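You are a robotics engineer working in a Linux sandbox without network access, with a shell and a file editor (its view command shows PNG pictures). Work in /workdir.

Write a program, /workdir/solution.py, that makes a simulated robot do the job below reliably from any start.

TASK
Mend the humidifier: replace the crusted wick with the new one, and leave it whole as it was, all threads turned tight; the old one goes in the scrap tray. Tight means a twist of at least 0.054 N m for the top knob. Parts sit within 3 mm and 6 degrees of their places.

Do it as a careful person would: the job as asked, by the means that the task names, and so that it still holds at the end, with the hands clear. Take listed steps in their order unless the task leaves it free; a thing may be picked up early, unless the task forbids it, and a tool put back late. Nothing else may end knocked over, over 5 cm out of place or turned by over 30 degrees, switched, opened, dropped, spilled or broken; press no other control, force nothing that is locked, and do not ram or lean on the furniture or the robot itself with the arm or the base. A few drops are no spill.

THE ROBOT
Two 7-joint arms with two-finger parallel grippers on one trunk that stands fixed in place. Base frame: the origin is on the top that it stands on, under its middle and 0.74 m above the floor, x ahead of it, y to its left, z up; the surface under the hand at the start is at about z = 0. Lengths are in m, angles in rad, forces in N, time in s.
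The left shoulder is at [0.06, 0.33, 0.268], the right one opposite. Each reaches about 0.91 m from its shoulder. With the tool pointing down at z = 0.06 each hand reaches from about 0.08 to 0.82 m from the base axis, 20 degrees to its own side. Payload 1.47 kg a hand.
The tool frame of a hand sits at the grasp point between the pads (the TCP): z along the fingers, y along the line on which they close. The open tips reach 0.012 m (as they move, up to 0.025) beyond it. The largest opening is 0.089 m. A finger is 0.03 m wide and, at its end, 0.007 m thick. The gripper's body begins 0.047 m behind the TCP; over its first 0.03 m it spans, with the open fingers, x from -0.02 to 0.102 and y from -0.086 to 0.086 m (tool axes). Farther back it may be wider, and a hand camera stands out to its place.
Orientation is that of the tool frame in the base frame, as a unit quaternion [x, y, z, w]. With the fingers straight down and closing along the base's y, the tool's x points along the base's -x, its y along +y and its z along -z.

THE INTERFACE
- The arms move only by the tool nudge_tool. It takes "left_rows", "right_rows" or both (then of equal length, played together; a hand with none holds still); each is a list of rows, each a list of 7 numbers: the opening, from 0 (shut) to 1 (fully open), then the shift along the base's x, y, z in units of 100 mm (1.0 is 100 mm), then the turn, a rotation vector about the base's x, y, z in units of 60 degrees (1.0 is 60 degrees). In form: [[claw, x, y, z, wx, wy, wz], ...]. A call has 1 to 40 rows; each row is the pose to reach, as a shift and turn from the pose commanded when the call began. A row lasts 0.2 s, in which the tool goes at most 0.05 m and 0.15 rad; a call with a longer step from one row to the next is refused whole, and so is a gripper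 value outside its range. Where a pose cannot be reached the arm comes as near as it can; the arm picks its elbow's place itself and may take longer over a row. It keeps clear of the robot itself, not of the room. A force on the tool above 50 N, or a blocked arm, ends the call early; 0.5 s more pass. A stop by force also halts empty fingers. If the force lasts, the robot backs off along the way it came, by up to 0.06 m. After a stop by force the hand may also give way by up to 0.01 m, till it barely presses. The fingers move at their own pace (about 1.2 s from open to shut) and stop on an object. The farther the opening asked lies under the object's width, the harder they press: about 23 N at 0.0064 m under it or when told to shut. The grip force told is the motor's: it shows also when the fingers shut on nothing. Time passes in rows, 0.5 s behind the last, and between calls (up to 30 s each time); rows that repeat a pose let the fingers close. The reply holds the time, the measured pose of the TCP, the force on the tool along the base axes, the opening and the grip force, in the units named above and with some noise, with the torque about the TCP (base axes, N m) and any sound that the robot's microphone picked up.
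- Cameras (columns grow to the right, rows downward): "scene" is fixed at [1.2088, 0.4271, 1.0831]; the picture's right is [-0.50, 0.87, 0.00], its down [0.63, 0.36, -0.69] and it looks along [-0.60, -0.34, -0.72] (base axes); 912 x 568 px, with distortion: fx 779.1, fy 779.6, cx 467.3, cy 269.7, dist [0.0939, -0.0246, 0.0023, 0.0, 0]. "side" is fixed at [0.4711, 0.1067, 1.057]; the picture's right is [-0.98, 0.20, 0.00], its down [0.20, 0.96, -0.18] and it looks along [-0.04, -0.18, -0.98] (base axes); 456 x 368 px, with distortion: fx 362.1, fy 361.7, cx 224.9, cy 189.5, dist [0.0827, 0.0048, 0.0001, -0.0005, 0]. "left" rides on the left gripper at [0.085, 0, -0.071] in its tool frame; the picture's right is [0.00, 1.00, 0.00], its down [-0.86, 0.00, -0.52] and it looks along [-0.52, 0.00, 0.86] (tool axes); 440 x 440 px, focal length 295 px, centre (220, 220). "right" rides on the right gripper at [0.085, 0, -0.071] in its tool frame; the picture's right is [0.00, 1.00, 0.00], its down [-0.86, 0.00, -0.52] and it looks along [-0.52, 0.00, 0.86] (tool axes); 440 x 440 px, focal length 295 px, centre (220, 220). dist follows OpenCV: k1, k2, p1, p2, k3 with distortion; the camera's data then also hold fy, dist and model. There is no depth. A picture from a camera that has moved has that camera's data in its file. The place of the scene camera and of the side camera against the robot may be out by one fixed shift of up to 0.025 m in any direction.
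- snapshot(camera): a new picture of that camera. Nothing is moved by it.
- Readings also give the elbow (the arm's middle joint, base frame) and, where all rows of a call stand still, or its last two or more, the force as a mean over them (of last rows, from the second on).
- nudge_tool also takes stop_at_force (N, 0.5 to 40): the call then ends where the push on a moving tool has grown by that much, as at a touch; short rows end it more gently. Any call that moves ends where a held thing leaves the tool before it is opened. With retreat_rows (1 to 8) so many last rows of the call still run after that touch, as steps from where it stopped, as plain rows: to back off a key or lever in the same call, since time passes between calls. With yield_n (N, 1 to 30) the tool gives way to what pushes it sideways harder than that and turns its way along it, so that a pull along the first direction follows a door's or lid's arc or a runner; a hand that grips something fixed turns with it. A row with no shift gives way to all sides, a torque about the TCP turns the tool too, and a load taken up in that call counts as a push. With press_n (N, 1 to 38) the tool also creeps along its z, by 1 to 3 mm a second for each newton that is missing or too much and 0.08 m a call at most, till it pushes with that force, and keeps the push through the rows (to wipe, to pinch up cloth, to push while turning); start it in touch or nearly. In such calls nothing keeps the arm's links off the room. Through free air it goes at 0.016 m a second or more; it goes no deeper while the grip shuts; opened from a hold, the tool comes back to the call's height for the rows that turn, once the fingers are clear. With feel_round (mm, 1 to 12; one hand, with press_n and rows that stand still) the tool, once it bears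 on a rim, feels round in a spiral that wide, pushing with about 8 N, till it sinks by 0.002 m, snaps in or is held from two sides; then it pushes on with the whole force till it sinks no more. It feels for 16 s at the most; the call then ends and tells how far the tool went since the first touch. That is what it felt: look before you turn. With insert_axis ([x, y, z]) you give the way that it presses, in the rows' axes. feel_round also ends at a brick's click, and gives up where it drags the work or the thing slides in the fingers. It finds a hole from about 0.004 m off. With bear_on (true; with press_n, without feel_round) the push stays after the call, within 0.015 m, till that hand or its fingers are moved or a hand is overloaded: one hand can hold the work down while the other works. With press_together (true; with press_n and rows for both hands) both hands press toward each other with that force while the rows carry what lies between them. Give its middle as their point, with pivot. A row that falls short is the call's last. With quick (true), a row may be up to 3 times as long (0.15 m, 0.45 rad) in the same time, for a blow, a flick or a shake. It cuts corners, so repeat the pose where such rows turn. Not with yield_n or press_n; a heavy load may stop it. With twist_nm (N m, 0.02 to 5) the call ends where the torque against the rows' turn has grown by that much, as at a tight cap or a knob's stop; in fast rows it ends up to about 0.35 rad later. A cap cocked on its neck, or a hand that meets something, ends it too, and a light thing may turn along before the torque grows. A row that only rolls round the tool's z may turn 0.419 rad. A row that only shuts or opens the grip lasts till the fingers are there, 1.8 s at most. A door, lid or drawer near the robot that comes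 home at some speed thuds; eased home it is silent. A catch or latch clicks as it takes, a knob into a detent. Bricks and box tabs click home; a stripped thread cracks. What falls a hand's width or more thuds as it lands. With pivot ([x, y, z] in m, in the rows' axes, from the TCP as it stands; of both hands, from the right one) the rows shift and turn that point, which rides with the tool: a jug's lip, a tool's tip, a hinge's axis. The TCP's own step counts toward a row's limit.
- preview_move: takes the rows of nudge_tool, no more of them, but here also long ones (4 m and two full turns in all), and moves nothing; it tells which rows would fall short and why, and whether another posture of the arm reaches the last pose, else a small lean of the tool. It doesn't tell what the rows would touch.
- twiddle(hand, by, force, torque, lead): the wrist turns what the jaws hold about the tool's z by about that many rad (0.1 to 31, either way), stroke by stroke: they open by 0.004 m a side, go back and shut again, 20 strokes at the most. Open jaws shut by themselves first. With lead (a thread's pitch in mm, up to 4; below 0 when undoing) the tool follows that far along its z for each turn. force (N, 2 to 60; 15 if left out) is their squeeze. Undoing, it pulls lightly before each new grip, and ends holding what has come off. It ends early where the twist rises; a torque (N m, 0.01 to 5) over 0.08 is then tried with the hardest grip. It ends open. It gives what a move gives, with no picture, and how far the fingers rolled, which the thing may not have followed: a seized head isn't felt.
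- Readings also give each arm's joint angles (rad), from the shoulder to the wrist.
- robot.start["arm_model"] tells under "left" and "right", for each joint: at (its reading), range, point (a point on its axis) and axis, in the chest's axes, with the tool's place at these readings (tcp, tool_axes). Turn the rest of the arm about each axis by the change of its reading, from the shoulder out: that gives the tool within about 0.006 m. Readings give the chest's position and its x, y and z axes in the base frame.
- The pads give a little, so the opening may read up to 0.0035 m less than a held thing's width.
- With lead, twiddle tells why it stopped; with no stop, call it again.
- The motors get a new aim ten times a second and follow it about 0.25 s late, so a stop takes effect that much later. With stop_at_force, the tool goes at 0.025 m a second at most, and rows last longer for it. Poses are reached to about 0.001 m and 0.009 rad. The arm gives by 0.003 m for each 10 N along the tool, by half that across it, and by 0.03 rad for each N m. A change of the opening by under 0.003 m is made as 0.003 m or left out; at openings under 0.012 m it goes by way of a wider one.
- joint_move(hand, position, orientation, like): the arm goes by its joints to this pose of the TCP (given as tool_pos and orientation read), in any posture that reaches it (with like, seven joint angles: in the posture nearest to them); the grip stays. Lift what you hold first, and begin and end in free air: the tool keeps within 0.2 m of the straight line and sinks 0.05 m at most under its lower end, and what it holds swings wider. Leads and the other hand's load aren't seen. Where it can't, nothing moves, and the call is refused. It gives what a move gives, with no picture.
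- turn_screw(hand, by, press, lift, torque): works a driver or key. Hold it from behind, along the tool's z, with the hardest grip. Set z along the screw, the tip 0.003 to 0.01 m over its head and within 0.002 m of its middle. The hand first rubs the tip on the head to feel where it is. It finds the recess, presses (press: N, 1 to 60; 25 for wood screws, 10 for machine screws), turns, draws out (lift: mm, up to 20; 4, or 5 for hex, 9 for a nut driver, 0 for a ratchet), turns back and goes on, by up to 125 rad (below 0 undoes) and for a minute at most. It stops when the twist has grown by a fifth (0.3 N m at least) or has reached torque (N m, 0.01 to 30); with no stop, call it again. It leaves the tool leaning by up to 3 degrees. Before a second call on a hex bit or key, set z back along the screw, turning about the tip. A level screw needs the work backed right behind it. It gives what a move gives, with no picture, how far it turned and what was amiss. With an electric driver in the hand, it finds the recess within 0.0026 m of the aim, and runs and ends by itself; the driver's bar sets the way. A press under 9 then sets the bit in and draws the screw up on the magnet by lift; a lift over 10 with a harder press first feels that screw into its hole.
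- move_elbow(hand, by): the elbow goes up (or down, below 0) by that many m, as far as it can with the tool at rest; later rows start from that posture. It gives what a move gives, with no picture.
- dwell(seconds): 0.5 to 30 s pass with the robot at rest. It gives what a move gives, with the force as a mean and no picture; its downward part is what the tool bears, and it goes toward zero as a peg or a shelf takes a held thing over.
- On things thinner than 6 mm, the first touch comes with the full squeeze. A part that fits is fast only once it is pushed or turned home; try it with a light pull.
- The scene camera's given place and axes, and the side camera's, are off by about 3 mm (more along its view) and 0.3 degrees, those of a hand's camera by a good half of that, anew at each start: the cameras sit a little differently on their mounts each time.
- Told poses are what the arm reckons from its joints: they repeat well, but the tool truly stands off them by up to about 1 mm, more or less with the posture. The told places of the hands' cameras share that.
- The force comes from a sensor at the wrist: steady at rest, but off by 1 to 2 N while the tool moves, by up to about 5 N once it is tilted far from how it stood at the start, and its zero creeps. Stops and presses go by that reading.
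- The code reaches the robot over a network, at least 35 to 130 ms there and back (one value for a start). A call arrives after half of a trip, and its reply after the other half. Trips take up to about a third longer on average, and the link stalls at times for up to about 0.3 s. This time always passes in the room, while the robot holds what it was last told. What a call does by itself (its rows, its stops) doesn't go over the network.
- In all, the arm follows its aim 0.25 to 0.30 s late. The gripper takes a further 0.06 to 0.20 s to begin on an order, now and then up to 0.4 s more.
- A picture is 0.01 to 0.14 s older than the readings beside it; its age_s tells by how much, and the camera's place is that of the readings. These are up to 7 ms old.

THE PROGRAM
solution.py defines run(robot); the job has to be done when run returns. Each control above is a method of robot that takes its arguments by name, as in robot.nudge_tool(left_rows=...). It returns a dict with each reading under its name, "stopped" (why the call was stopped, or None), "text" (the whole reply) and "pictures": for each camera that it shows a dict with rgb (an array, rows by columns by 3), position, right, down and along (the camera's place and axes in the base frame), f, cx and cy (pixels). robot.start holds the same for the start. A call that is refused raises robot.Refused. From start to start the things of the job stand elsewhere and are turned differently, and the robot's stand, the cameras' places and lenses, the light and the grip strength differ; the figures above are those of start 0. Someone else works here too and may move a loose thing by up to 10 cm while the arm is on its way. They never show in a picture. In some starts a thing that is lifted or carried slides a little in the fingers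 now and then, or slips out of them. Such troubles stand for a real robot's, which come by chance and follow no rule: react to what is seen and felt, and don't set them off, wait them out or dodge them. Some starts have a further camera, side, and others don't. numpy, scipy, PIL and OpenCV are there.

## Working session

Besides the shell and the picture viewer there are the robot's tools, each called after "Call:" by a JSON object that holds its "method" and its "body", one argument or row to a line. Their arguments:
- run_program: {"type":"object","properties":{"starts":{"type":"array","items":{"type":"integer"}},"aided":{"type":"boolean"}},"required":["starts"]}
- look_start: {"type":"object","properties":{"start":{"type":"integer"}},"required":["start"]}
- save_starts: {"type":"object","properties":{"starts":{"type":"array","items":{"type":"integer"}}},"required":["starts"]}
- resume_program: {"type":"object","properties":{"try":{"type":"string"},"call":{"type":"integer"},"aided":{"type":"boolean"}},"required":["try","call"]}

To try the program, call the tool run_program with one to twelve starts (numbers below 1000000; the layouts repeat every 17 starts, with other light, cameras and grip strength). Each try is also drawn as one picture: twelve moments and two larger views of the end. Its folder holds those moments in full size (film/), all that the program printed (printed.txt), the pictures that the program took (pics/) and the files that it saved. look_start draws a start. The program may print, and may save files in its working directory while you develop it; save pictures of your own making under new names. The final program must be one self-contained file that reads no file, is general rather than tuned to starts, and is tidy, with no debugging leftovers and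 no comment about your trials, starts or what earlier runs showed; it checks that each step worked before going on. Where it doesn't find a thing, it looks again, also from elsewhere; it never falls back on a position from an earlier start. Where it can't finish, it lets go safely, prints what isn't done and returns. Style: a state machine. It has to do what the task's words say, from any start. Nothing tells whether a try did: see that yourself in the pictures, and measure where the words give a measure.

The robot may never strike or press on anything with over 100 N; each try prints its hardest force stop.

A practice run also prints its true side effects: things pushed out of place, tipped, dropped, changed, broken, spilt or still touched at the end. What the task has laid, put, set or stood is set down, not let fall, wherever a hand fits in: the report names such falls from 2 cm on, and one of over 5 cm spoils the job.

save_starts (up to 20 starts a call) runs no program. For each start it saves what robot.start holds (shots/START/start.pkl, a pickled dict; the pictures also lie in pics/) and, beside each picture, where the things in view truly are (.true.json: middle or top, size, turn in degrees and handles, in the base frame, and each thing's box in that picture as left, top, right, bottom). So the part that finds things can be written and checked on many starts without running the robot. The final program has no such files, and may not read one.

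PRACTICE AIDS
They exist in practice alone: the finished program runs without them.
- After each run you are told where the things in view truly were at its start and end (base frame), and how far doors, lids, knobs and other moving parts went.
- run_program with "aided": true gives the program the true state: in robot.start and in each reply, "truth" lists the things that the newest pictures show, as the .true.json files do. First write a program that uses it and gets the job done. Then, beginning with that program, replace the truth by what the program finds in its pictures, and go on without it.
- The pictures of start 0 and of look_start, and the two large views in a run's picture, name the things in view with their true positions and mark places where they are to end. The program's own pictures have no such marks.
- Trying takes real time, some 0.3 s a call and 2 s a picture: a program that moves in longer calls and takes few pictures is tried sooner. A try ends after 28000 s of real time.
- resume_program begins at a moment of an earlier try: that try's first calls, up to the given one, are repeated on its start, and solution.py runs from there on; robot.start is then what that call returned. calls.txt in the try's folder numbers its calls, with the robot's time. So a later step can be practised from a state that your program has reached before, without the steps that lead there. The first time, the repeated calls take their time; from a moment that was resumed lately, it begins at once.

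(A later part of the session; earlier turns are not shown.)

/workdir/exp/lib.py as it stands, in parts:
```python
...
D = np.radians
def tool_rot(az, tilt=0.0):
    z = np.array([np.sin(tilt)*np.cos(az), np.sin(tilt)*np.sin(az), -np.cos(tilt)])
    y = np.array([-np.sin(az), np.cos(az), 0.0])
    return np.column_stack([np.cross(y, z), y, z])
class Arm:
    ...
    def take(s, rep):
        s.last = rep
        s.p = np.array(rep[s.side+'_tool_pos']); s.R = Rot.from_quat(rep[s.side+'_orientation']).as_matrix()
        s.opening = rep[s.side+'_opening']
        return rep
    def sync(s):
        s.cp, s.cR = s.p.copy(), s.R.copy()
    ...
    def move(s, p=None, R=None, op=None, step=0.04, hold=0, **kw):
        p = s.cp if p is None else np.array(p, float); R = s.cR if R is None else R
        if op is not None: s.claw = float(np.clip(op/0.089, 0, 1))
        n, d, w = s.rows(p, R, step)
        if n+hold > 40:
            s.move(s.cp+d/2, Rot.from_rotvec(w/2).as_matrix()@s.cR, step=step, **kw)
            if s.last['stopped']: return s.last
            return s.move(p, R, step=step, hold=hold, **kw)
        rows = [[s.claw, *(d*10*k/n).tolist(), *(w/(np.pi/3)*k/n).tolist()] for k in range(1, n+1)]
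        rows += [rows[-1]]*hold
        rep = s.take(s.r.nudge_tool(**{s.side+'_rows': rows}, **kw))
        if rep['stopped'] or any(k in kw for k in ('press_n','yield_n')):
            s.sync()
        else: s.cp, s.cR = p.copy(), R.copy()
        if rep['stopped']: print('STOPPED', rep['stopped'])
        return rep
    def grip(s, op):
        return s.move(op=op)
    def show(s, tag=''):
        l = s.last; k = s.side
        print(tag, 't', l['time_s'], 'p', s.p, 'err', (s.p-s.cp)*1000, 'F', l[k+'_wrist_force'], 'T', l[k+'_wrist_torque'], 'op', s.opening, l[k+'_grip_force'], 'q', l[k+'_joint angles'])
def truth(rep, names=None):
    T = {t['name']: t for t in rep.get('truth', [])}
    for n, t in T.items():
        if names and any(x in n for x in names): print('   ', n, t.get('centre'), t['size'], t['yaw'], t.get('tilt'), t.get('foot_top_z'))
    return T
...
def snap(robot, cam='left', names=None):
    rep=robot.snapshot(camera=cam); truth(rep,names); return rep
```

View /workdir/tmp/a.png

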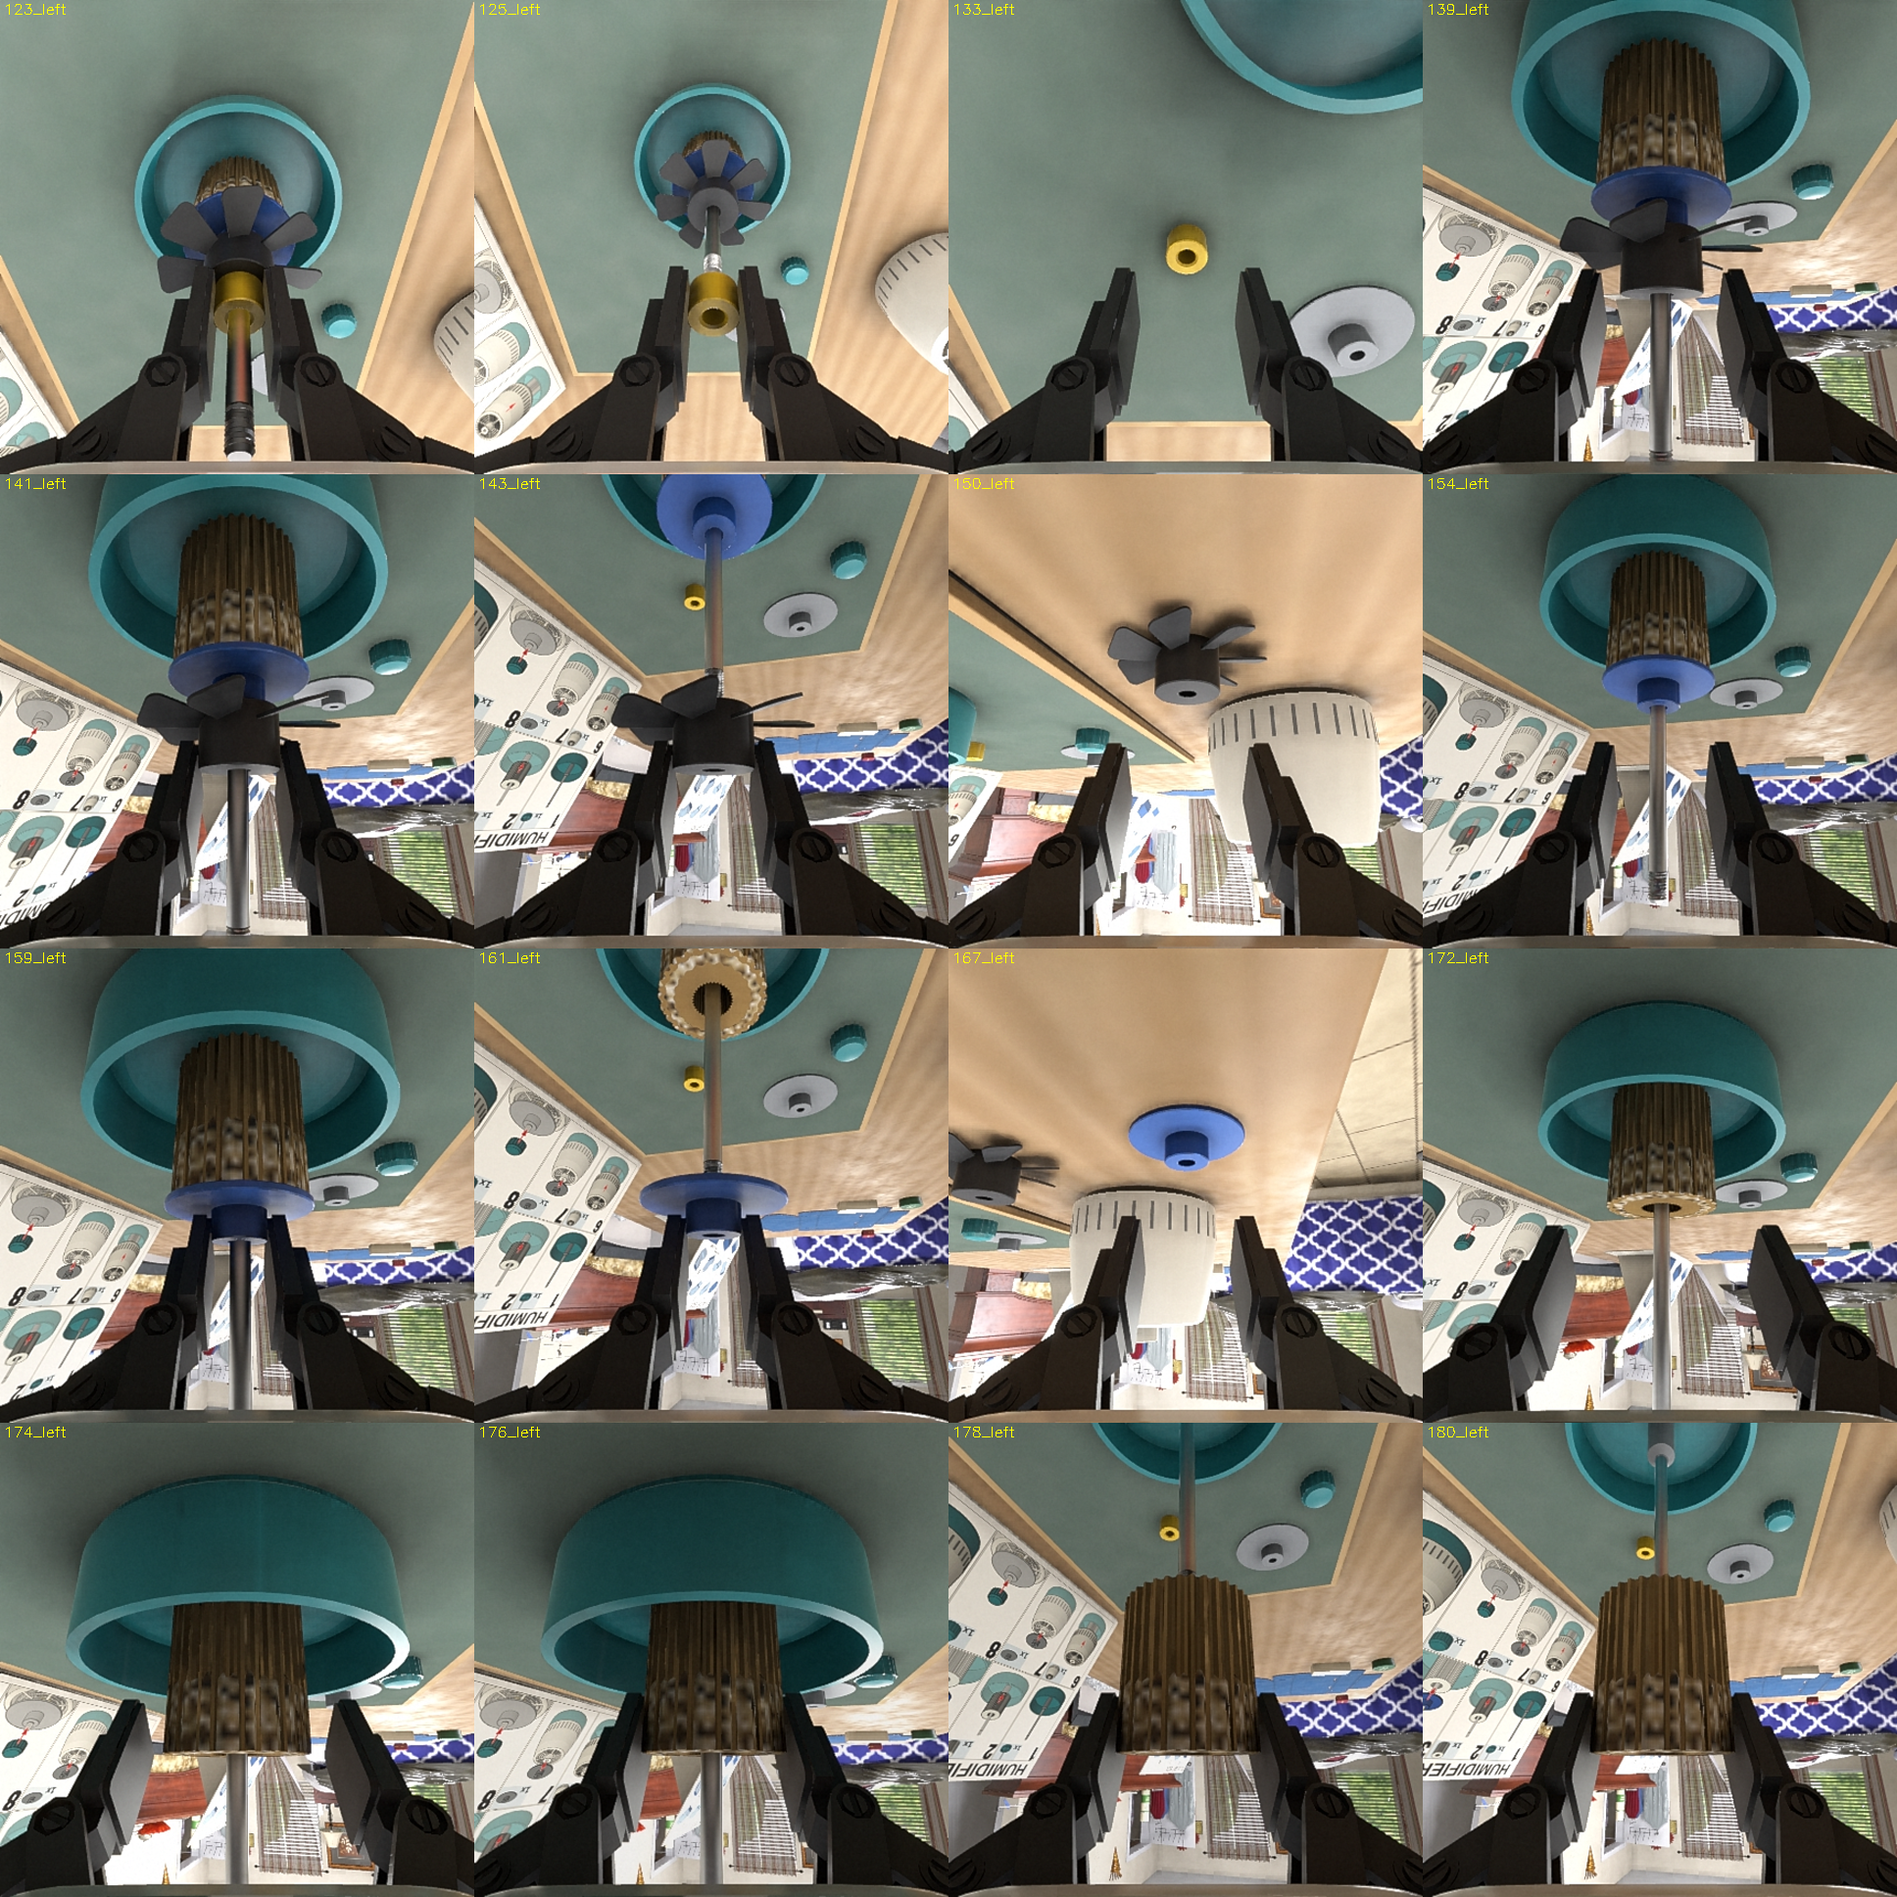

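```bash
cd /workdir; cat > exp/e5.py <<'EOF'
def settle(L,p,tol=0.00015,n=5):
    L.move(p)
    out=[]
    for k in range(n):
        e=np.array(p)-L.p; out.append(np.round(e*1000,1).tolist())
        if np.abs(e[:2]).max()<=tol: break
        L.move(L.cp+e*[1,1,0])
    print('settle',out)
def run(robot):
    L = Arm(robot,'left')
    L.cR=tool_rot(D(-15),D(40))
    p0=np.array([0.4721,0.0039,0.2166])
    for dx,dy in ((0,0),(0.6,0),(1.2,0),(-1.2,0),(0,1.2),(0,-1.8),(1.8,0),(-2.5,0),(0,3)):
        p=p0+[dx/1000,dy/1000,0]
        settle(L,p)
        rep=L.move(L.cp+[0,0,-0.016],step=0.002,stop_at_force=3.0); print(dx,dy,'dz',(L.p-p)*1000, rep['left_wrist_force'],rep['time_s'])
        snap(robot,names=['bowl','retainer'])
        L.cR=tool_rot(D(-15),D(40))
        L.move([L.cp[0],L.cp[1],p0[2]])
EOF
sed -i "s/if rep\['stopped'\]: print('STOPPED', rep\['stopped'\])/if rep['stopped']: print('STOPPED', rep['stopped'][:60])/" exp/lib.py
cat exp/lib.py exp/e5.py > solution.py
```

```text
(no output)
```

Call:
{"method": "resume_program", "body": {
  "try": "006_start0",
  "call": 138,
  "aided": true
}}

```text
start 0: the program ran to its end; ended at 391 s after 70 calls; force stops 0; side effects: hu retainer is still touched; picture: runs/007_start0/film.png
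truly, at the start (base frame, m): humidifier water bowl middle [0.479, 0.002, 0.094], turned 177.0 degrees; new wick middle [0.264, -0.163, 0.039], turned 168.0 degrees; wick retainer middle [0.479, 0.002, 0.085], turned 177.0 degrees; fan cartridge middle [0.479, 0.002, 0.104], turned 177.0 degrees; humidifier housing middle [0.479, 0.002, 0.094], turned 177.0 degrees; air deflector middle [0.479, 0.002, 0.157], turned 177.0 degrees; top knob middle [0.479, 0.002, 0.176], turned 177.0 degrees; scrap top [0.283, 0.055, 0.013], turned -180.0 degrees; scrap tray middle [0.283, 0.055, 0.02], turned -180.0 degrees; humidifier project board middle [0.488, -0.029, 0.005], turned -180.0 degrees; humidifier leaflet middle [0.617, -0.32, 0.133], turned -177.0 degrees
truly, at the end (base frame, m): humidifier water bowl middle [0.479, 0.003, 0.094], turned 178.0 degrees; new wick middle [0.264, -0.163, 0.039], turned 168.0 degrees; wick retainer middle [0.48, 0.005, 0.192], turned 178.0 degrees; fan cartridge middle [0.499, 0.2, 0.012], turned 178.0 degrees; fan spacer middle [0.61, -0.05, 0.017], turned 178.0 degrees; humidifier housing middle [0.62, 0.251, 0.055], turned 178.0 degrees; air deflector middle [0.68, 0.051, 0.018], turned 178.0 degrees; top knob middle [0.6, 0.09, 0.018], turned -8.0 degrees; crusted wick middle [0.479, 0.003, 0.047], turned 178.0 degrees; scrap top [0.283, 0.055, 0.013], turned -180.0 degrees; humidifier project board middle [0.488, -0.029, 0.005], turned -180.0 degrees; scrap tray middle [0.283, 0.055, 0.02], turned -180.0 degrees; humidifier leaflet middle [0.617, -0.32, 0.133], turned -177.0 degrees
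, 0.002, 0.094] [0.124, 0.124, 0.169] 178.0 0 [0.009, 0.178]
    wick retainer [0.479, 0.002, 0.175] [0.058, 0.058, 0.015] 178.0 0 [0.168, 0.183]
settle [[0.4, -0.5, 0.3], [0.0, 0.6, 0.4], [-0.3, -1.1, 0.6], [0.1, 0.4, 0.4], [0.1, 0.3, 0.5]]
1.2 0 dz [ -0.2   0.1 -16.4] [-0.1, -0.2, -0.2] 352.2
    humidifier water bowl [0.479, 0.002, 0.094] [0.124, 0.124, 0.169] 178.0 0 [0.009, 0.178]
    wick retainer [0.48, 0.002, 0.175] [0.058, 0.058, 0.015] 178.0 0 [0.167, 0.182]
settle [[0.2, -0.3, 0.2], [0.2, -0.4, 0.4], [-0.6, 0.4, 0.4], [0.0, -0.8, 0.5], [0.4, 0.8, 0.7]]
-1.2 0 dz [  0.3   0.2 -15.9] [1.6, 0.3, 0.3] 360.2
    humidifier water bowl [0.479, 0.002, 0.094] [0.124, 0.124, 0.169] 178.0 0 [0.009, 0.179]
    wick retainer [0.478, 0.002, 0.175] [0.058, 0.058, 0.015] 178.0 0 [0.168, 0.183]
settle [[0.0, 0.1, 0.4]]
0 1.2 dz [  0.   -0.1 -16. ] [0.0, -0.5, -0.2] 364.1
    humidifier water bowl [0.479, 0.002, 0.094] [0.124, 0.124, 0.169] 178.0 0 [0.009, 0.178]
    wick retainer [0.479, 0.003, 0.175] [0.058, 0.058, 0.015] 178.0 0 [0.168, 0.183]
settle [[0.0, -0.2, 0.5], [-0.1, -0.4, 0.5], [-0.1, -0.4, 0.5], [0.3, 1.4, 0.7], [-0.1, -0.6, 0.8]]
STOPPED stopped in row 5 (left hand): the force on the tool changed 
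0 -1.8 dz [ 0.4  0.8 -6.5] [-0.1, 0.2, 0.0] 371.3
    humidifier water bowl [0.479, 0.002, 0.094] [0.124, 0.124, 0.169] 178.0 0 [0.009, 0.178]
    wick retainer [0.479, 0.001, 0.185] [0.058, 0.058, 0.015] 178.0 0 [0.177, 0.192]
settle [[0.4, 0.6, -0.5], [-0.5, 0.3, -0.4], [0.9, -0.3, 0.1], [-0.5, 0.1, -0.3], [-0.4, 0.1, -0.1]]
1.8 0 dz [ -0.8   0.1 -16.1] [-0.5, 0.0, -0.3] 379.2
    humidifier water bowl [0.479, 0.002, 0.094] [0.124, 0.124, 0.169] 178.0 0 [0.009, 0.178]
    wick retainer [0.48, 0.002, 0.175] [0.058, 0.058, 0.015] 178.0 0 [0.168, 0.183]
settle [[0.0, 0.0, 0.1]]
STOPPED stopped in row 6 (left hand): the force on the tool changed 
-2.5 0 dz [-0.1 -0.7 -5.4] [0.1, -0.3, 0.3] 382.6
    humidifier water bowl [0.479, 0.002, 0.094] [0.124, 0.124, 0.169] 178.0 0 [0.009, 0.178]
    wick retainer [0.477, 0.001, 0.186] [0.058, 0.058, 0.015] 178.0 0 [0.178, 0.194]
settle [[-0.1, -0.7, 0.2], [0.7, 1.2, -0.1], [0.1, -0.3, 0.2], [0.2, -0.2, 0.2], [0.2, -0.2, 0.2]]
STOPPED stopped in row 6 (left hand): the force on the tool changed 
0 3 dz [ 0.3 -1.  -7.1] [0.2, -1.6, -0.8] 390.1
    humidifier water bowl [0.479, 0.003, 0.094] [0.124, 0.124, 0.169] 178.0 0 [0.009, 0.179]
    wick retainer [0.479, 0.004, 0.184] [0.058, 0.058, 0.015] 178.0 0 [0.176, 0.192]
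```

```bash
cd /workdir; cut -c1-200 runs/007_start0/printed.txt | head -22
```

```text
settle [[0.1, -0.2, 0.0], [0.1, -0.2, -0.1], [0.1, -0.2, -0.1], [-0.5, 0.7, 0.0], [-0.1, -0.4, 0.5]]
0 0 dz [  0.1   0.  -16.5] [-0.1, -0.5, -0.2] 336.9
    humidifier water bowl [0.479, 0.002, 0.094] [0.124, 0.124, 0.169] 178.0 0 [0.009, 0.178]
    wick retainer [0.479, 0.002, 0.175] [0.058, 0.058, 0.015] 178.0 0 [0.167, 0.182]
settle [[-0.1, -0.4, -0.1], [0.1, -0.3, 0.0], [-0.4, 0.7, 0.2], [0.0, -0.2, 0.5], [0.0, -0.1, 0.4]]
0.6 0 dz [ -0.6   0.  -16.1] [-0.2, -0.4, -0.2] 344.2
    humidifier water bowl [0.479, 0.002, 0.094] [0.124, 0.124, 0.169] 178.0 0 [0.009, 0.178]
    wick retainer [0.479, 0.002, 0.175] [0.058, 0.058, 0.015] 178.0 0 [0.168, 0.183]
settle [[0.4, -0.5, 0.3], [0.0, 0.6, 0.4], [-0.3, -1.1, 0.6], [0.1, 0.4, 0.4], [0.1, 0.3, 0.5]]
1.2 0 dz [ -0.2   0.1 -16.4] [-0.1, -0.2, -0.2] 352.2
    humidifier water bowl [0.479, 0.002, 0.094] [0.124, 0.124, 0.169] 178.0 0 [0.009, 0.178]
    wick retainer [0.48, 0.002, 0.175] [0.058, 0.058, 0.015] 178.0 0 [0.167, 0.182]
settle [[0.2, -0.3, 0.2], [0.2, -0.4, 0.4], [-0.6, 0.4, 0.4], [0.0, -0.8, 0.5], [0.4, 0.8, 0.7]]
-1.2 0 dz [  0.3   0.2 -15.9] [1.6, 0.3, 0.3] 360.2
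    humidifier water bowl [0.479, 0.002, 0.094] [0.124, 0.124, 0.169] 178.0 0 [0.009, 0.179]
    wick retainer [0.478, 0.002, 0.175] [0.058, 0.058, 0.015] 178.0 0 [0.168, 0.183]
settle [[0.0, 0.1, 0.4]]
0 1.2 dz [  0.   -0.1 -16. ] [0.0, -0.5, -0.2] 364.1
    humidifier water bowl [0.479, 0.002, 0.094] [0.124, 0.124, 0.169] 178.0 0 [0.009, 0.178]
    wick retainer [0.479, 0.003, 0.175] [0.058, 0.058, 0.015] 178.0 0 [0.168, 0.183]
settle [[0.0, -0.2, 0.5], [-0.1, -0.4, 0.5], [-0.1, -0.4, 0.5], [0.3, 1.4, 0.7], [-0.1, -0.6, 0.8]]
STOPPED stopped in row 5 (left hand): the force on the tool changed 
```

```bash
cd /workdir
cat > exp/e6.py <<'EOF'
def roll(L, ang, dz=0.0, per=0.41, **kw):
    n=int(np.ceil(abs(ang)/per))
    rows=[[L.claw,0,0,dz*10*k/n,0,0,ang/(np.pi/3)*k/n] for k in range(1,n+1)]
    rep=L.take(L.r.nudge_tool(left_rows=rows,**kw))
    if rep['stopped']: print('STOP',rep['stopped'])
    L.sync(); return rep
def run(robot):
    L = Arm(robot,'left')
    roll(L,-0.6)
    L.move([0.4797,0.0022,0.212]); L.show()
    L.move([0.4797,0.0022,0.197],step=0.002,stop_at_force=3); L.show('touch'); snap(robot,names=['knob','bowl'])
    for k in range(9):
        L.claw=0
        z0=L.p[2]
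        rep=roll(L,-4.8,dz=-0.00095,twist_nm=0.04,**({'press_n':3} if k==0 else {})); L.show('turn%d'%k)
        if k in (0,1,3) or rep['stopped']: snap(robot,names=['knob','bowl'])
        if rep['stopped']: break
        L.grip(0.036); L.show('open'); roll(L,4.8); L.show('back'); L.move([0.4797,0.0022,L.cp[2]],op=0); L.show('shut')
    print(rep['text'])
    rep=robot.dwell(seconds=1); print(rep['text'])
EOF
cat exp/lib.py exp/e6.py > solution.py
```

```text
(no output)
```

Call:
{"method": "resume_program", "body": {
  "try": "004_start0",
  "call": 32,
  "aided": true
}}

```text
start 0: the program ran to its end; ended at 240 s after 17 calls; force stops 0; side effects: hu knob is still touched; picture: runs/008_start0/film.png
truly, at the start (base frame, m): humidifier water bowl middle [0.479, 0.002, 0.094], turned 177.0 degrees; new wick middle [0.264, -0.163, 0.039], turned 168.0 degrees; wick retainer middle [0.479, 0.002, 0.085], turned 177.0 degrees; fan cartridge middle [0.479, 0.002, 0.104], turned 177.0 degrees; humidifier housing middle [0.479, 0.002, 0.094], turned 177.0 degrees; air deflector middle [0.479, 0.002, 0.157], turned 177.0 degrees; top knob middle [0.479, 0.002, 0.176], turned 177.0 degrees; scrap top [0.283, 0.055, 0.013], turned -180.0 degrees; scrap tray middle [0.283, 0.055, 0.02], turned -180.0 degrees; humidifier project board middle [0.488, -0.029, 0.005], turned -180.0 degrees; humidifier leaflet middle [0.617, -0.32, 0.133], turned -177.0 degrees
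truly, at the end (base frame, m): humidifier water bowl middle [0.48, 0.0, 0.094], turned 174.0 degrees; new wick middle [0.264, -0.163, 0.039], turned 168.0 degrees; wick retainer middle [0.48, 0.0, 0.085], turned 174.0 degrees; fan cartridge middle [0.479, 0.001, 0.104], turned 174.0 degrees; humidifier housing middle [0.48, 0.0, 0.094], turned 174.0 degrees; air deflector middle [0.48, 0.0, 0.157], turned 174.0 degrees; top knob middle [0.48, 0.0, 0.182], turned 50.0 degrees; scrap top [0.283, 0.055, 0.013], turned -180.0 degrees; humidifier project board middle [0.488, -0.029, 0.005], turned -180.0 degrees; scrap tray middle [0.283, 0.055, 0.02], turned -180.0 degrees; humidifier leaflet middle [0.617, -0.32, 0.133], turned -177.0 degrees
35.8 p [0.4793 0.0019 0.1979] err [0. 0. 0.] F [0.0, -0.3, 0.2] T [0.03, 0.0, 0.01] op 0.0363 0.1 q [1.04, 0.244, -0.419, 1.848, 0.133, 1.061, 2.471]
shut t 237.0 p [0.4796 0.0019 0.1979] err [-0.1 -0.3  0. ] F [-2.4, -1.0, 0.5] T [-0.01, 0.04, 0.0] op 0.0276 22.7 q [1.037, 0.246, -0.417, 1.847, 0.134, 1.063, 2.459]
STOP stopped in row 3 (left hand): the torque grew by the amount asked; the commanded pose is now the measured one
turn2 t 238.2 p [0.4803 0.0015 0.1978] err [0. 0. 0.] F [0.3, -1.0, 0.0] T [0.01, 0.04, 0.0] op 0.0273 22.7 q [0.949, 0.251, -0.323, 1.829, 0.11, 1.08, 1.785]
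    humidifier water bowl [0.48, 0.0, 0.094] [0.124, 0.124, 0.169] 174.0 0 [0.009, 0.178]
    top knob [0.48, 0.0, 0.182] [0.028, 0.028, 0.018] 50.0 0 [0.172, 0.191]
time_s: 238.2
left_tool_pos: [0.4803, 0.0015, 0.1978]
left_orientation: [0.825, 0.566, -0.009, 0.001]
left_wrist_force: [0.3, -1.0, 0.0]
left_wrist_torque: [0.01, 0.04, 0.0]
left_opening: 0.0273
left_grip_force: 22.7
left_joint angles: [0.949, 0.251, -0.323, 1.829, 0.11, 1.08, 1.785]
left_elbow: [0.1439, 0.2409, 0.5391]
right_tool_pos: [0.2501, -0.2497, 0.36]
right_orientation: [-0.001, 1.0, -0.001, -0.002]
right_wrist_force: [0.6, 0.4, 0.2]
right_wrist_torque: [-0.06, 0.09, 0.0]
right_opening: 0.0888
right_grip_force: 0.0
right_joint angles: [0.887, -0.958, -0.243, 2.353, -0.199, 1.733, -2.429]
right_elbow: [-0.0632, -0.5009, 0.4781]
left joints allow a turn about the tool's z of: [4.887, -1.745]
chest position: [0.0002, 0.0002, 0.2681]
chest axes: [[1.0, 0.0, 0.0], [0.0, 1.0, 0.0], [0.0, 0.0, 1.0]]
stopped in row 3 (left hand): the torque grew by the amount asked; the commanded pose is now the measured one
time_s: 239.9
left_tool_pos: [0.4803, 0.0015, 0.1978]
left_orientation: [0.825, 0.566, -0.01, 0.0]
left_wrist_force: [0.6, -0.6, 0.3]
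left_mean force: [0.56, -0.71, 0.14]
left_wrist_torque: [0.0, 0.1, -0.01]
left_opening: 0.0273
left_grip_force: 23.6
left_joint angles: [0.949, 0.251, -0.323, 1.827, 0.11, 1.084, 1.785]
left_elbow: [0.1439, 0.2409, 0.5391]
right_tool_pos: [0.2501, -0.2497, 0.36]
right_orientation: [-0.001, 1.0, -0.001, -0.002]
right_wrist_force: [0.6, 0.3, 0.3]
right_mean force: [0.58, 0.36, 0.39]
right_wrist_torque: [-0.05, 0.09, 0.0]
right_opening: 0.0888
right_grip_force: 0.2
right_joint angles: [0.887, -0.958, -0.243, 2.353, -0.199, 1.733, -2.429]
right_elbow: [-0.0632, -0.5009, 0.4781]
chest position: [0.0002, 0.0002, 0.2681]
chest axes: [[1.0, 0.0, 0.0], [0.0, 1.0, 0.0], [0.0, 0.0, 1.0]]
```

```bash
cd /workdir; cut -c1-220 runs/008_start0/printed.txt | grep -v -e ^right -e ^chest | sed 's/err \[[^]]*\]//' | head -52; tail -5 runs/008_start0/calls.txt
```

```text
 t 214.9 p [0.4806 0.0028 0.2124]  F [0.2, -0.3, 0.3] T [0.04, 0.02, 0.0] op 0.0276 22.9 q [1.166, 0.251, -0.564, 1.817, 0.166, 1.108, 2.442]
STOPPED stopped in row 7 (left hand): the force on the tool changed 
touch t 216.8 p [0.4807 0.0027 0.2034]  F [-0.4, -0.1, 0.3] T [0.04, -0.01, 0.0] op 0.0276 23.0 q [1.162, 0.262, -0.559, 1.833, 0.173, 1.087, 2.438]
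    humidifier water bowl [0.48, 0.002, 0.094] [0.124, 0.124, 0.169] 178.0 0 [0.009, 0.178]
    top knob [0.481, 0.003, 0.186] [0.028, 0.028, 0.018] -79.0 1 [0.177, 0.196]
turn0 t 221.2 p [0.4798 0.0027 0.2001]  F [-3.2, 0.8, 3.0] T [0.06, 0.1, 0.01] op 0.0276 22.8 q [0.618, 0.223, 0.051, 1.848, -0.021, 1.058, -2.234]
    humidifier water bowl [0.48, 0.003, 0.094] [0.124, 0.124, 0.169] 177.0 0 [0.009, 0.179]
    top knob [0.48, 0.003, 0.183] [0.028, 0.028, 0.018] 5.0 0 [0.174, 0.192]
open t 223.1 p [0.4794 0.0029 0.1999]  F [0.0, -0.2, 0.1] T [0.04, 0.0, 0.01] op 0.0357 0.1 q [0.618, 0.222, 0.051, 1.852, -0.019, 1.058, -2.239]
back t 226.1 p [0.4802 0.0028 0.1988]  F [0.0, -0.2, 0.2] T [0.02, 0.0, 0.01] op 0.0357 0.1 q [1.023, 0.243, -0.401, 1.847, 0.122, 1.065, 2.471]
shut t 227.3 p [0.4797 0.0026 0.1987]  F [1.7, 0.8, 0.1] T [0.0, -0.02, 0.01] op 0.0273 23.9 q [1.025, 0.243, -0.4, 1.848, 0.12, 1.063, 2.471]
turn1 t 231.5 p [0.4799 0.001  0.198 ]  F [1.1, -1.8, 0.1] T [0.11, 0.01, -0.01] op 0.0273 23.4 q [0.581, 0.225, 0.096, 1.854, -0.033, 1.049, -2.213]
    humidifier water bowl [0.48, 0.001, 0.094] [0.124, 0.124, 0.169] 174.0 0 [0.009, 0.179]
    top knob [0.48, 0.001, 0.182] [0.028, 0.028, 0.018] 89.0 0 [0.173, 0.191]
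open t 232.8 p [0.4793 0.0019 0.1976]  F [-0.1, -0.3, 0.2] T [0.03, -0.02, 0.0] op 0.0363 0.0 q [0.579, 0.222, 0.094, 1.859, -0.033, 1.045, -2.217]
back t 235.8 p [0.4793 0.0019 0.1979]  F [0.0, -0.3, 0.2] T [0.03, 0.0, 0.01] op 0.0363 0.1 q [1.04, 0.244, -0.419, 1.848, 0.133, 1.061, 2.471]
shut t 237.0 p [0.4796 0.0019 0.1979]  F [-2.4, -1.0, 0.5] T [-0.01, 0.04, 0.0] op 0.0276 22.7 q [1.037, 0.246, -0.417, 1.847, 0.134, 1.063, 2.459]
STOP stopped in row 3 (left hand): the torque grew by the amount asked; the commanded pose is now the measured one
turn2 t 238.2 p [0.4803 0.0015 0.1978]  F [0.3, -1.0, 0.0] T [0.01, 0.04, 0.0] op 0.0273 22.7 q [0.949, 0.251, -0.323, 1.829, 0.11, 1.08, 1.785]
    humidifier water bowl [0.48, 0.0, 0.094] [0.124, 0.124, 0.169] 174.0 0 [0.009, 0.178]
    top knob [0.48, 0.0, 0.182] [0.028, 0.028, 0.018] 50.0 0 [0.172, 0.191]
time_s: 238.2
left_tool_pos: [0.4803, 0.0015, 0.1978]
left_orientation: [0.825, 0.566, -0.009, 0.001]
left_wrist_force: [0.3, -1.0, 0.0]
left_wrist_torque: [0.01, 0.04, 0.0]
left_opening: 0.0273
left_grip_force: 22.7
left_joint angles: [0.949, 0.251, -0.323, 1.829, 0.11, 1.08, 1.785]
left_elbow: [0.1439, 0.2409, 0.5391]
left joints allow a turn about the tool's z of: [4.887, -1.745]
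stopped in row 3 (left hand): the torque grew by the amount asked; the commanded pose is now the measured one
time_s: 239.9
left_tool_pos: [0.4803, 0.0015, 0.1978]
left_orientation: [0.825, 0.566, -0.01, 0.0]
left_wrist_force: [0.6, -0.6, 0.3]
left_mean force: [0.56, -0.71, 0.14]
left_wrist_torque: [0.0, 0.1, -0.01]
left_opening: 0.0273
left_grip_force: 23.6
left_joint angles: [0.949, 0.251, -0.323, 1.827, 0.11, 1.084, 1.785]
left_elbow: [0.1439, 0.2409, 0.5391]
45 235.8 s nudge_tool
46 237.0 s nudge_tool
47 238.2 s nudge_tool
48 238.3 s snapshot
49 239.9 s dwell
```

```bash
cd /workdir; cat >> exp/lib.py <<'EOF'
def roll(L, ang, dz=0.0, per=0.41, **kw):
    n=int(np.ceil(abs(ang)/per))
    rows=[[L.claw,0,0,dz*10*k/n,0,0,ang/(np.pi/3)*k/n] for k in range(1,n+1)]
    rep=L.take(L.r.nudge_tool(**{L.side+'_rows':rows},**kw))
    if rep['stopped']: print('STOP',rep['stopped'][:70])
    L.sync(); return rep
def brief(L,tag):
    l=L.last;k=L.side
    print(tag,l['time_s'],np.round(L.p*1000,1),l[k+'_wrist_force'],l[k+'_wrist_torque'],L.opening,'q1',l[k+'_joint angles'][0],'q7',l[k+'_joint angles'][6])
def kb(robot):
    T=truth(robot.snapshot(camera='left')); b=T['humidifier water bowl']; k=T['top knob']
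    print('   bowl',b['centre'][:2],b['yaw'],'knob',k['foot_top_z'],k['yaw'],'rel',(k['yaw']-b['yaw'])%360); return b,k
def jroll(L,ang,dz=0):
    q=list(L.last[L.side+'_joint angles']); q[6]+=ang
    Rn=Rot.from_rotvec([0,0,ang]).as_matrix()@L.R
    rep=L.take(L.r.joint_move(hand=L.side,position=(L.p+[0,0,dz]).tolist(),orientation=Rot.from_matrix(Rn).as_quat().tolist(),like=q)); L.sync()
    if rep['stopped']: print('STOP',rep['stopped'][:70])
EOF
cat > exp/e7.py <<'EOF'
def run(robot):
    L = Arm(robot,'left'); L.claw=0
    try:
        jroll(L,-4.0,-0.0008); brief(L,'jturn')
    except robot.Refused as e:
        print('refused',e); roll(L,-4.0,dz=-0.0008)
    b,k=kb(robot)
    for kw in ({'per':0.2},{'press_n':5},{'yield_n':1.5}):
        L.grip(0.036); roll(L,2.4-L.last['left_joint angles'][6]); 
        L.move([*b['centre'][:2],k['foot_top_z'][0]+0.0265],tool_rot(np.arctan2(-L.R[0,1], L.R[1,1])),op=0); brief(L,'shut')
        roll(L,-4.6,dz=-0.0009,**kw); brief(L,str(kw)); b,k=kb(robot)
    for j in range(3):
        L.grip(0.036); roll(L,2.4-L.last['left_joint angles'][6]); 
        L.move([*b['centre'][:2],k['foot_top_z'][0]+0.0265],tool_rot(np.arctan2(-L.R[0,1], L.R[1,1])),op=0); brief(L,'shut')
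        for i in range(9):
            roll(L,-0.5,dz=-0.0001,per=0.25); brief(L,'step')
            if abs(L.last['left_wrist_torque'][2])>0.035: kb(robot); return
        b,k=kb(robot)
EOF
cat exp/lib.py exp/e7.py > solution.py
```

```text
(no output)
```

Call:
{"method": "resume_program", "body": {
  "try": "008_start0",
  "call": 47,
  "aided": true
}}

```text
start 0: the program ran to its end; ended at 316 s after 53 calls; force stops 0; side effects: hu knob is still touched; picture: runs/009_start0/film.png
truly, at the start (base frame, m): humidifier water bowl middle [0.479, 0.002, 0.094], turned 177.0 degrees; new wick middle [0.264, -0.163, 0.039], turned 168.0 degrees; wick retainer middle [0.479, 0.002, 0.085], turned 177.0 degrees; fan cartridge middle [0.479, 0.002, 0.104], turned 177.0 degrees; humidifier housing middle [0.479, 0.002, 0.094], turned 177.0 degrees; air deflector middle [0.479, 0.002, 0.157], turned 177.0 degrees; top knob middle [0.479, 0.002, 0.176], turned 177.0 degrees; scrap top [0.283, 0.055, 0.013], turned -180.0 degrees; scrap tray middle [0.283, 0.055, 0.02], turned -180.0 degrees; humidifier project board middle [0.488, -0.029, 0.005], turned -180.0 degrees; humidifier leaflet middle [0.617, -0.32, 0.133], turned -177.0 degrees
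truly, at the end (base frame, m): humidifier water bowl middle [0.483, 0.0, 0.094], turned 82.0 degrees; new wick middle [0.264, -0.163, 0.039], turned 168.0 degrees; wick retainer middle [0.483, 0.0, 0.085], turned 82.0 degrees; fan cartridge middle [0.483, 0.001, 0.104], turned 82.0 degrees; humidifier housing middle [0.483, 0.0, 0.094], turned 81.0 degrees; air deflector middle [0.483, 0.0, 0.158], turned 80.0 degrees; top knob middle [0.483, 0.0, 0.176], turned 145.0 degrees; scrap top [0.283, 0.055, 0.013], turned -180.0 degrees; humidifier project board middle [0.489, -0.029, 0.005], turned -180.0 degrees; scrap tray middle [0.283, 0.055, 0.02], turned -180.0 degrees; humidifier leaflet middle [0.617, -0.32, 0.133], turned -177.0 degrees
.2  -1.2 195.8] [-1.9, -0.9, 0.6] [0.02, 0.02, 0.0] 0.0276 q1 1.007 q7 1.332
step 283.1 [480.   -0.6 195.8] [-2.1, -0.4, 0.2] [0.01, 0.02, 0.0] 0.0273 q1 0.949 q7 0.85
step 284.1 [480.5  -0.3 195.8] [-2.1, -0.1, 0.1] [-0.03, 0.02, -0.01] 0.0273 q1 0.89 q7 0.36
step 285.1 [480.7  -0.  195.6] [-2.0, 1.2, 0.6] [0.13, 0.03, 0.0] 0.0273 q1 0.833 q7 -0.131
step 286.1 [481.1  -0.3 195.6] [-1.6, 1.1, 0.1] [0.04, 0.04, 0.0] 0.0273 q1 0.778 q7 -0.609
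step 287.1 [480.6  -0.4 195.3] [-0.2, 1.7, 0.0] [0.03, -0.04, 0.01] 0.0273 q1 0.724 q7 -1.098
step 288.1 [480.9  -0.2 195.1] [0.2, 0.6, -0.1] [0.03, -0.01, 0.0] 0.0273 q1 0.731 q7 -1.602
step 289.1 [480.9  -0.6 194.9] [-0.2, -0.1, 0.1] [0.03, -0.01, 0.01] 0.0273 q1 0.674 q7 -2.093
   bowl [0.481, -0.001] 84.0 knob [0.168, 0.187] -145.0 rel 131.0
shut 294.7 [480.5  -0.8 194.8] [-1.5, -0.4, 0.1] [0.02, 0.03, 0.0] 0.0279 q1 1.082 q7 2.306
step 295.8 [480.7  -0.8 194.8] [-2.0, -1.2, 0.3] [0.03, 0.11, 0.01] 0.0279 q1 1.021 q7 1.819
step 296.8 [480.8  -0.7 194.7] [-1.5, -1.0, 0.1] [0.12, 0.09, -0.01] 0.0279 q1 1.016 q7 1.316
step 297.8 [480.8  -0.9 194.5] [-1.0, -1.0, -0.1] [0.08, 0.0, -0.01] 0.0279 q1 0.956 q7 0.836
step 298.8 [480.9  -0.9 194.5] [-1.1, -1.3, 0.1] [0.09, 0.01, 0.01] 0.0279 q1 0.901 q7 0.356
step 299.8 [481.1  -0.6 194.5] [-0.8, -0.9, 0.0] [0.09, -0.05, 0.0] 0.0276 q1 0.841 q7 -0.138
step 300.8 [480.8  -0.9 194.3] [-1.3, -0.8, 0.1] [0.06, -0.05, 0.01] 0.0276 q1 0.785 q7 -0.62
step 301.8 [480.9  -1.  194.2] [-1.1, -0.5, 0.0] [-0.08, -0.08, -0.01] 0.0276 q1 0.73 q7 -1.112
step 302.8 [480.9  -0.8 194.1] [-1.4, -0.1, -0.1] [-0.02, -0.02, -0.01] 0.0276 q1 0.674 q7 -1.593
step 303.8 [481.8  -0.  194. ] [0.5, 1.2, 0.2] [-0.01, -0.01, 0.0] 0.0276 q1 0.679 q7 -2.101
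   bowl [0.482, 0.0] 83.0 knob [0.167, 0.186] -44.0 rel 233.0
shut 309.6 [482.2  -0.4 193.5] [-0.4, -0.6, 0.0] [0.01, 0.02, -0.01] 0.0276 q1 1.07 q7 2.3
step 310.6 [481.7  -0.4 193.4] [-0.8, -0.1, 0.2] [0.01, 0.05, 0.01] 0.0276 q1 1.061 q7 1.808
step 311.6 [481.5  -0.2 193.2] [-0.6, -0.1, 0.2] [0.01, 0.04, 0.01] 0.0276 q1 1.0 q7 1.321
step 312.6 [481.7  -0.2 193.3] [-1.8, 1.5, 0.9] [0.09, 0.04, 0.0] 0.0276 q1 0.941 q7 0.84
step 313.7 [481.6   0.3 193.1] [-2.0, 1.8, 0.7] [0.13, 0.03, 0.01] 0.0276 q1 0.881 q7 0.354
step 314.7 [482.3   0.1 193.1] [-1.3, 2.2, 0.7] [0.11, 0.04, 0.01] 0.0276 q1 0.824 q7 -0.136
step 315.8 [482.8   0.2 193. ] [0.1, 2.4, 0.2] [0.12, -0.04, 0.04] 0.0276 q1 0.766 q7 -0.627
   bowl [0.483, 0.0] 82.0 knob [0.167, 0.186] 145.0 rel 63.0
```

```bash
cd /workdir; cut -c1-220 runs/009_start0/printed.txt | head -24; tail -5 runs/009_start0/calls.txt
```

```text
jturn 243.4 [480.6   2.  196.9] [0.4, 0.2, 0.3] [0.24, 0.11, -0.01] 0.0273 q1 0.86 q7 -2.169
   bowl [0.482, 0.002] 177.0 knob [0.172, 0.19] -178.0 rel 5.0
shut 249.1 [482.3   1.3 198.2] [-1.3, 0.2, 0.2] [0.02, 0.07, 0.01] 0.0276 q1 1.405 q7 2.231
{'per': 0.2} 254.3 [482.    0.9 197.5] [-2.3, -1.1, 0.6] [0.02, 0.07, 0.0] 0.0276 q1 0.876 q7 -2.217
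   bowl [0.481, 0.0] 174.0 knob [0.171, 0.189] -82.0 rel 104.0
shut 259.7 [480.7   0.  196.8] [0.6, -0.2, 0.5] [-0.01, 0.0, 0.0] 0.0279 q1 1.4 q7 2.26
{'press_n': 5} 263.1 [481.3   0.2 196.2] [-0.6, 2.2, 4.7] [0.08, 0.11, 0.02] 0.0279 q1 0.778 q7 -2.173
   bowl [0.481, 0.0] 174.0 knob [0.17, 0.188] 14.0 rel 200.0
shut 270.2 [480.6  -0.1 195.5] [0.7, -0.1, 0.1] [0.0, -0.03, 0.01] 0.0279 q1 1.234 q7 2.299
{'yield_n': 1.5} 273.6 [480.6  -0.5 194.9] [0.0, 0.0, -0.3] [0.02, -0.01, 0.01] 0.0279 q1 0.674 q7 -2.171
   bowl [0.481, 0.0] 84.0 knob [0.169, 0.188] 110.0 rel 26.0
shut 280.0 [480.7  -1.5 195.9] [0.4, -1.1, 0.2] [0.01, 0.03, 0.0] 0.0276 q1 1.075 q7 2.314
step 281.1 [480.4  -1.2 195.9] [-2.0, -1.1, 0.4] [0.05, 0.16, -0.01] 0.0276 q1 1.068 q7 1.81
step 282.1 [480.2  -1.2 195.8] [-1.9, -0.9, 0.6] [0.02, 0.02, 0.0] 0.0276 q1 1.007 q7 1.332
step 283.1 [480.   -0.6 195.8] [-2.1, -0.4, 0.2] [0.01, 0.02, 0.0] 0.0273 q1 0.949 q7 0.85
step 284.1 [480.5  -0.3 195.8] [-2.1, -0.1, 0.1] [-0.03, 0.02, -0.01] 0.0273 q1 0.89 q7 0.36
step 285.1 [480.7  -0.  195.6] [-2.0, 1.2, 0.6] [0.13, 0.03, 0.0] 0.0273 q1 0.833 q7 -0.131
step 286.1 [481.1  -0.3 195.6] [-1.6, 1.1, 0.1] [0.04, 0.04, 0.0] 0.0273 q1 0.778 q7 -0.609
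step 287.1 [480.6  -0.4 195.3] [-0.2, 1.7, 0.0] [0.03, -0.04, 0.01] 0.0273 q1 0.724 q7 -1.098
step 288.1 [480.9  -0.2 195.1] [0.2, 0.6, -0.1] [0.03, -0.01, 0.0] 0.0273 q1 0.731 q7 -1.602
step 289.1 [480.9  -0.6 194.9] [-0.2, -0.1, 0.1] [0.03, -0.01, 0.01] 0.0273 q1 0.674 q7 -2.093
   bowl [0.481, -0.001] 84.0 knob [0.168, 0.187] -145.0 rel 131.0
shut 294.7 [480.5  -0.8 194.8] [-1.5, -0.4, 0.1] [0.02, 0.03, 0.0] 0.0279 q1 1.082 q7 2.306
step 295.8 [480.7  -0.8 194.8] [-2.0, -1.2, 0.3] [0.03, 0.11, 0.01] 0.0279 q1 1.021 q7 1.819
96 312.6 s nudge_tool
97 313.7 s nudge_tool
98 314.7 s nudge_tool
99 315.8 s nudge_tool
100 315.9 s snapshot
```

```bash
cd /workdir
cat > exp/e8.py <<'EOF'
def tq(L,n=6):
    v=[L.take(L.r.dwell(seconds=0.5))['left_wrist_torque'][2] for _ in range(n)]
    return v
def run(robot):
    L = Arm(robot,'left'); L.claw=0
    print(tq(L,4))
    for i in range(9):
        rep=roll(L,-0.2,per=0.1,press_n=12,bear_on=True); brief(L,'step'); print('   ',tq(L,2), [l for l in rep['text'].split('\n') if 'sound' in l or 'hear' in l or 'crack' in l]); kb(robot)
EOF
cat exp/lib.py exp/e8.py > solution.py
```

```text
(no output)
```

Call:
{"method": "resume_program", "body": {
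  "try": "009_start0",
  "call": 99,
  "aided": true
}}

```text
start 0: the program ran to its end; ended at 350 s after 40 calls; force stops 0; side effects: hu knob is still touched; picture: runs/010_start0/film.png
truly, at the start (base frame, m): humidifier water bowl middle [0.479, 0.002, 0.094], turned 177.0 degrees; new wick middle [0.264, -0.163, 0.039], turned 168.0 degrees; wick retainer middle [0.479, 0.002, 0.085], turned 177.0 degrees; fan cartridge middle [0.479, 0.002, 0.104], turned 177.0 degrees; humidifier housing middle [0.479, 0.002, 0.094], turned 177.0 degrees; air deflector middle [0.479, 0.002, 0.157], turned 177.0 degrees; top knob middle [0.479, 0.002, 0.176], turned 177.0 degrees; scrap top [0.283, 0.055, 0.013], turned -180.0 degrees; scrap tray middle [0.283, 0.055, 0.02], turned -180.0 degrees; humidifier project board middle [0.488, -0.029, 0.005], turned -180.0 degrees; humidifier leaflet middle [0.617, -0.32, 0.133], turned -177.0 degrees
truly, at the end (base frame, m): humidifier water bowl middle [0.488, -0.001, 0.094], turned 75.0 degrees; new wick middle [0.264, -0.163, 0.039], turned 168.0 degrees; wick retainer middle [0.488, -0.001, 0.085], turned 75.0 degrees; fan cartridge middle [0.489, 0.0, 0.104], turned 75.0 degrees; humidifier housing middle [0.488, -0.001, 0.094], turned 73.0 degrees; air deflector middle [0.488, -0.001, 0.157], turned 73.0 degrees; top knob middle [0.488, -0.001, 0.176], turned 121.0 degrees; scrap top [0.283, 0.054, 0.013], turned -180.0 degrees; humidifier project board middle [0.489, -0.03, 0.005], turned -180.0 degrees; scrap tray middle [0.283, 0.054, 0.02], turned -180.0 degrees; humidifier leaflet middle [0.617, -0.32, 0.133], turned -177.0 degrees
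[0.03, 0.04, 0.04, 0.03]
step 321.1 [482.6  -0.5 192.8] [-4.2, 4.2, 11.9] [0.12, 0.17, 0.06] 0.0273 q1 0.742 q7 -0.82
    [0.01, -0.01] []
   bowl [0.483, 0.0] 82.0 knob [0.167, 0.185] 140.0 rel 58.0
step 324.4 [482.7  -0.7 192.7] [-3.6, 4.4, 11.7] [0.05, 0.15, 0.09] 0.0273 q1 0.717 q7 -1.019
    [0.02, 0.01] []
   bowl [0.483, 0.0] 82.0 knob [0.167, 0.185] 129.0 rel 47.0
step 327.7 [482.4  -2.2 191.3] [-2.9, 1.0, 10.2] [0.07, 0.15, 0.22] 0.0276 q1 0.695 q7 -1.211
    [0.06, 0.05] []
   bowl [0.483, 0.0] 82.0 knob [0.167, 0.185] 128.0 rel 46.0
step 331.0 [481.7  -2.8 189.6] [-2.9, 1.5, 8.9] [0.09, 0.1, 0.13] 0.0276 q1 0.672 q7 -1.407
    [0.09, 0.08] []
   bowl [0.483, 0.0] 82.0 knob [0.167, 0.185] 128.0 rel 46.0
step 334.3 [482.6  -2.6 188.5] [-2.9, 1.9, 11.0] [0.06, 0.09, 0.26] 0.0267 q1 0.651 q7 -1.59
    [0.22, 0.18] []
   bowl [0.485, 0.0] 80.0 knob [0.167, 0.185] 126.0 rel 46.0
step 337.5 [482.4  -2.3 186.9] [-1.0, 0.6, 9.5] [0.09, 0.03, 0.27] 0.0276 q1 0.627 q7 -1.787
    [0.2, 0.16] []
   bowl [0.486, 0.0] 78.0 knob [0.167, 0.185] 124.0 rel 46.0
step 340.8 [482.   -2.  185.3] [-3.0, 2.4, 9.1] [0.06, 0.05, 0.15] 0.0276 q1 0.604 q7 -1.984
    [0.05, -0.03] []
   bowl [0.486, 0.0] 78.0 knob [0.167, 0.185] 124.0 rel 46.0
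step 344.1 [483.6  -2.  184.1] [0.7, 1.0, 8.8] [0.14, 0.05, 0.28] 0.0267 q1 0.579 q7 -2.175
    [0.19, 0.12] []
   bowl [0.488, -0.001] 75.0 knob [0.167, 0.185] 121.0 rel 46.0
step 347.3 [483.5  -1.2 182.5] [-1.9, 2.4, 10.6] [0.1, 0.03, 0.25] 0.0276 q1 0.555 q7 -2.37
    [0.16, 0.06] []
   bowl [0.488, -0.001] 75.0 knob [0.167, 0.185] 121.0 rel 46.0
```

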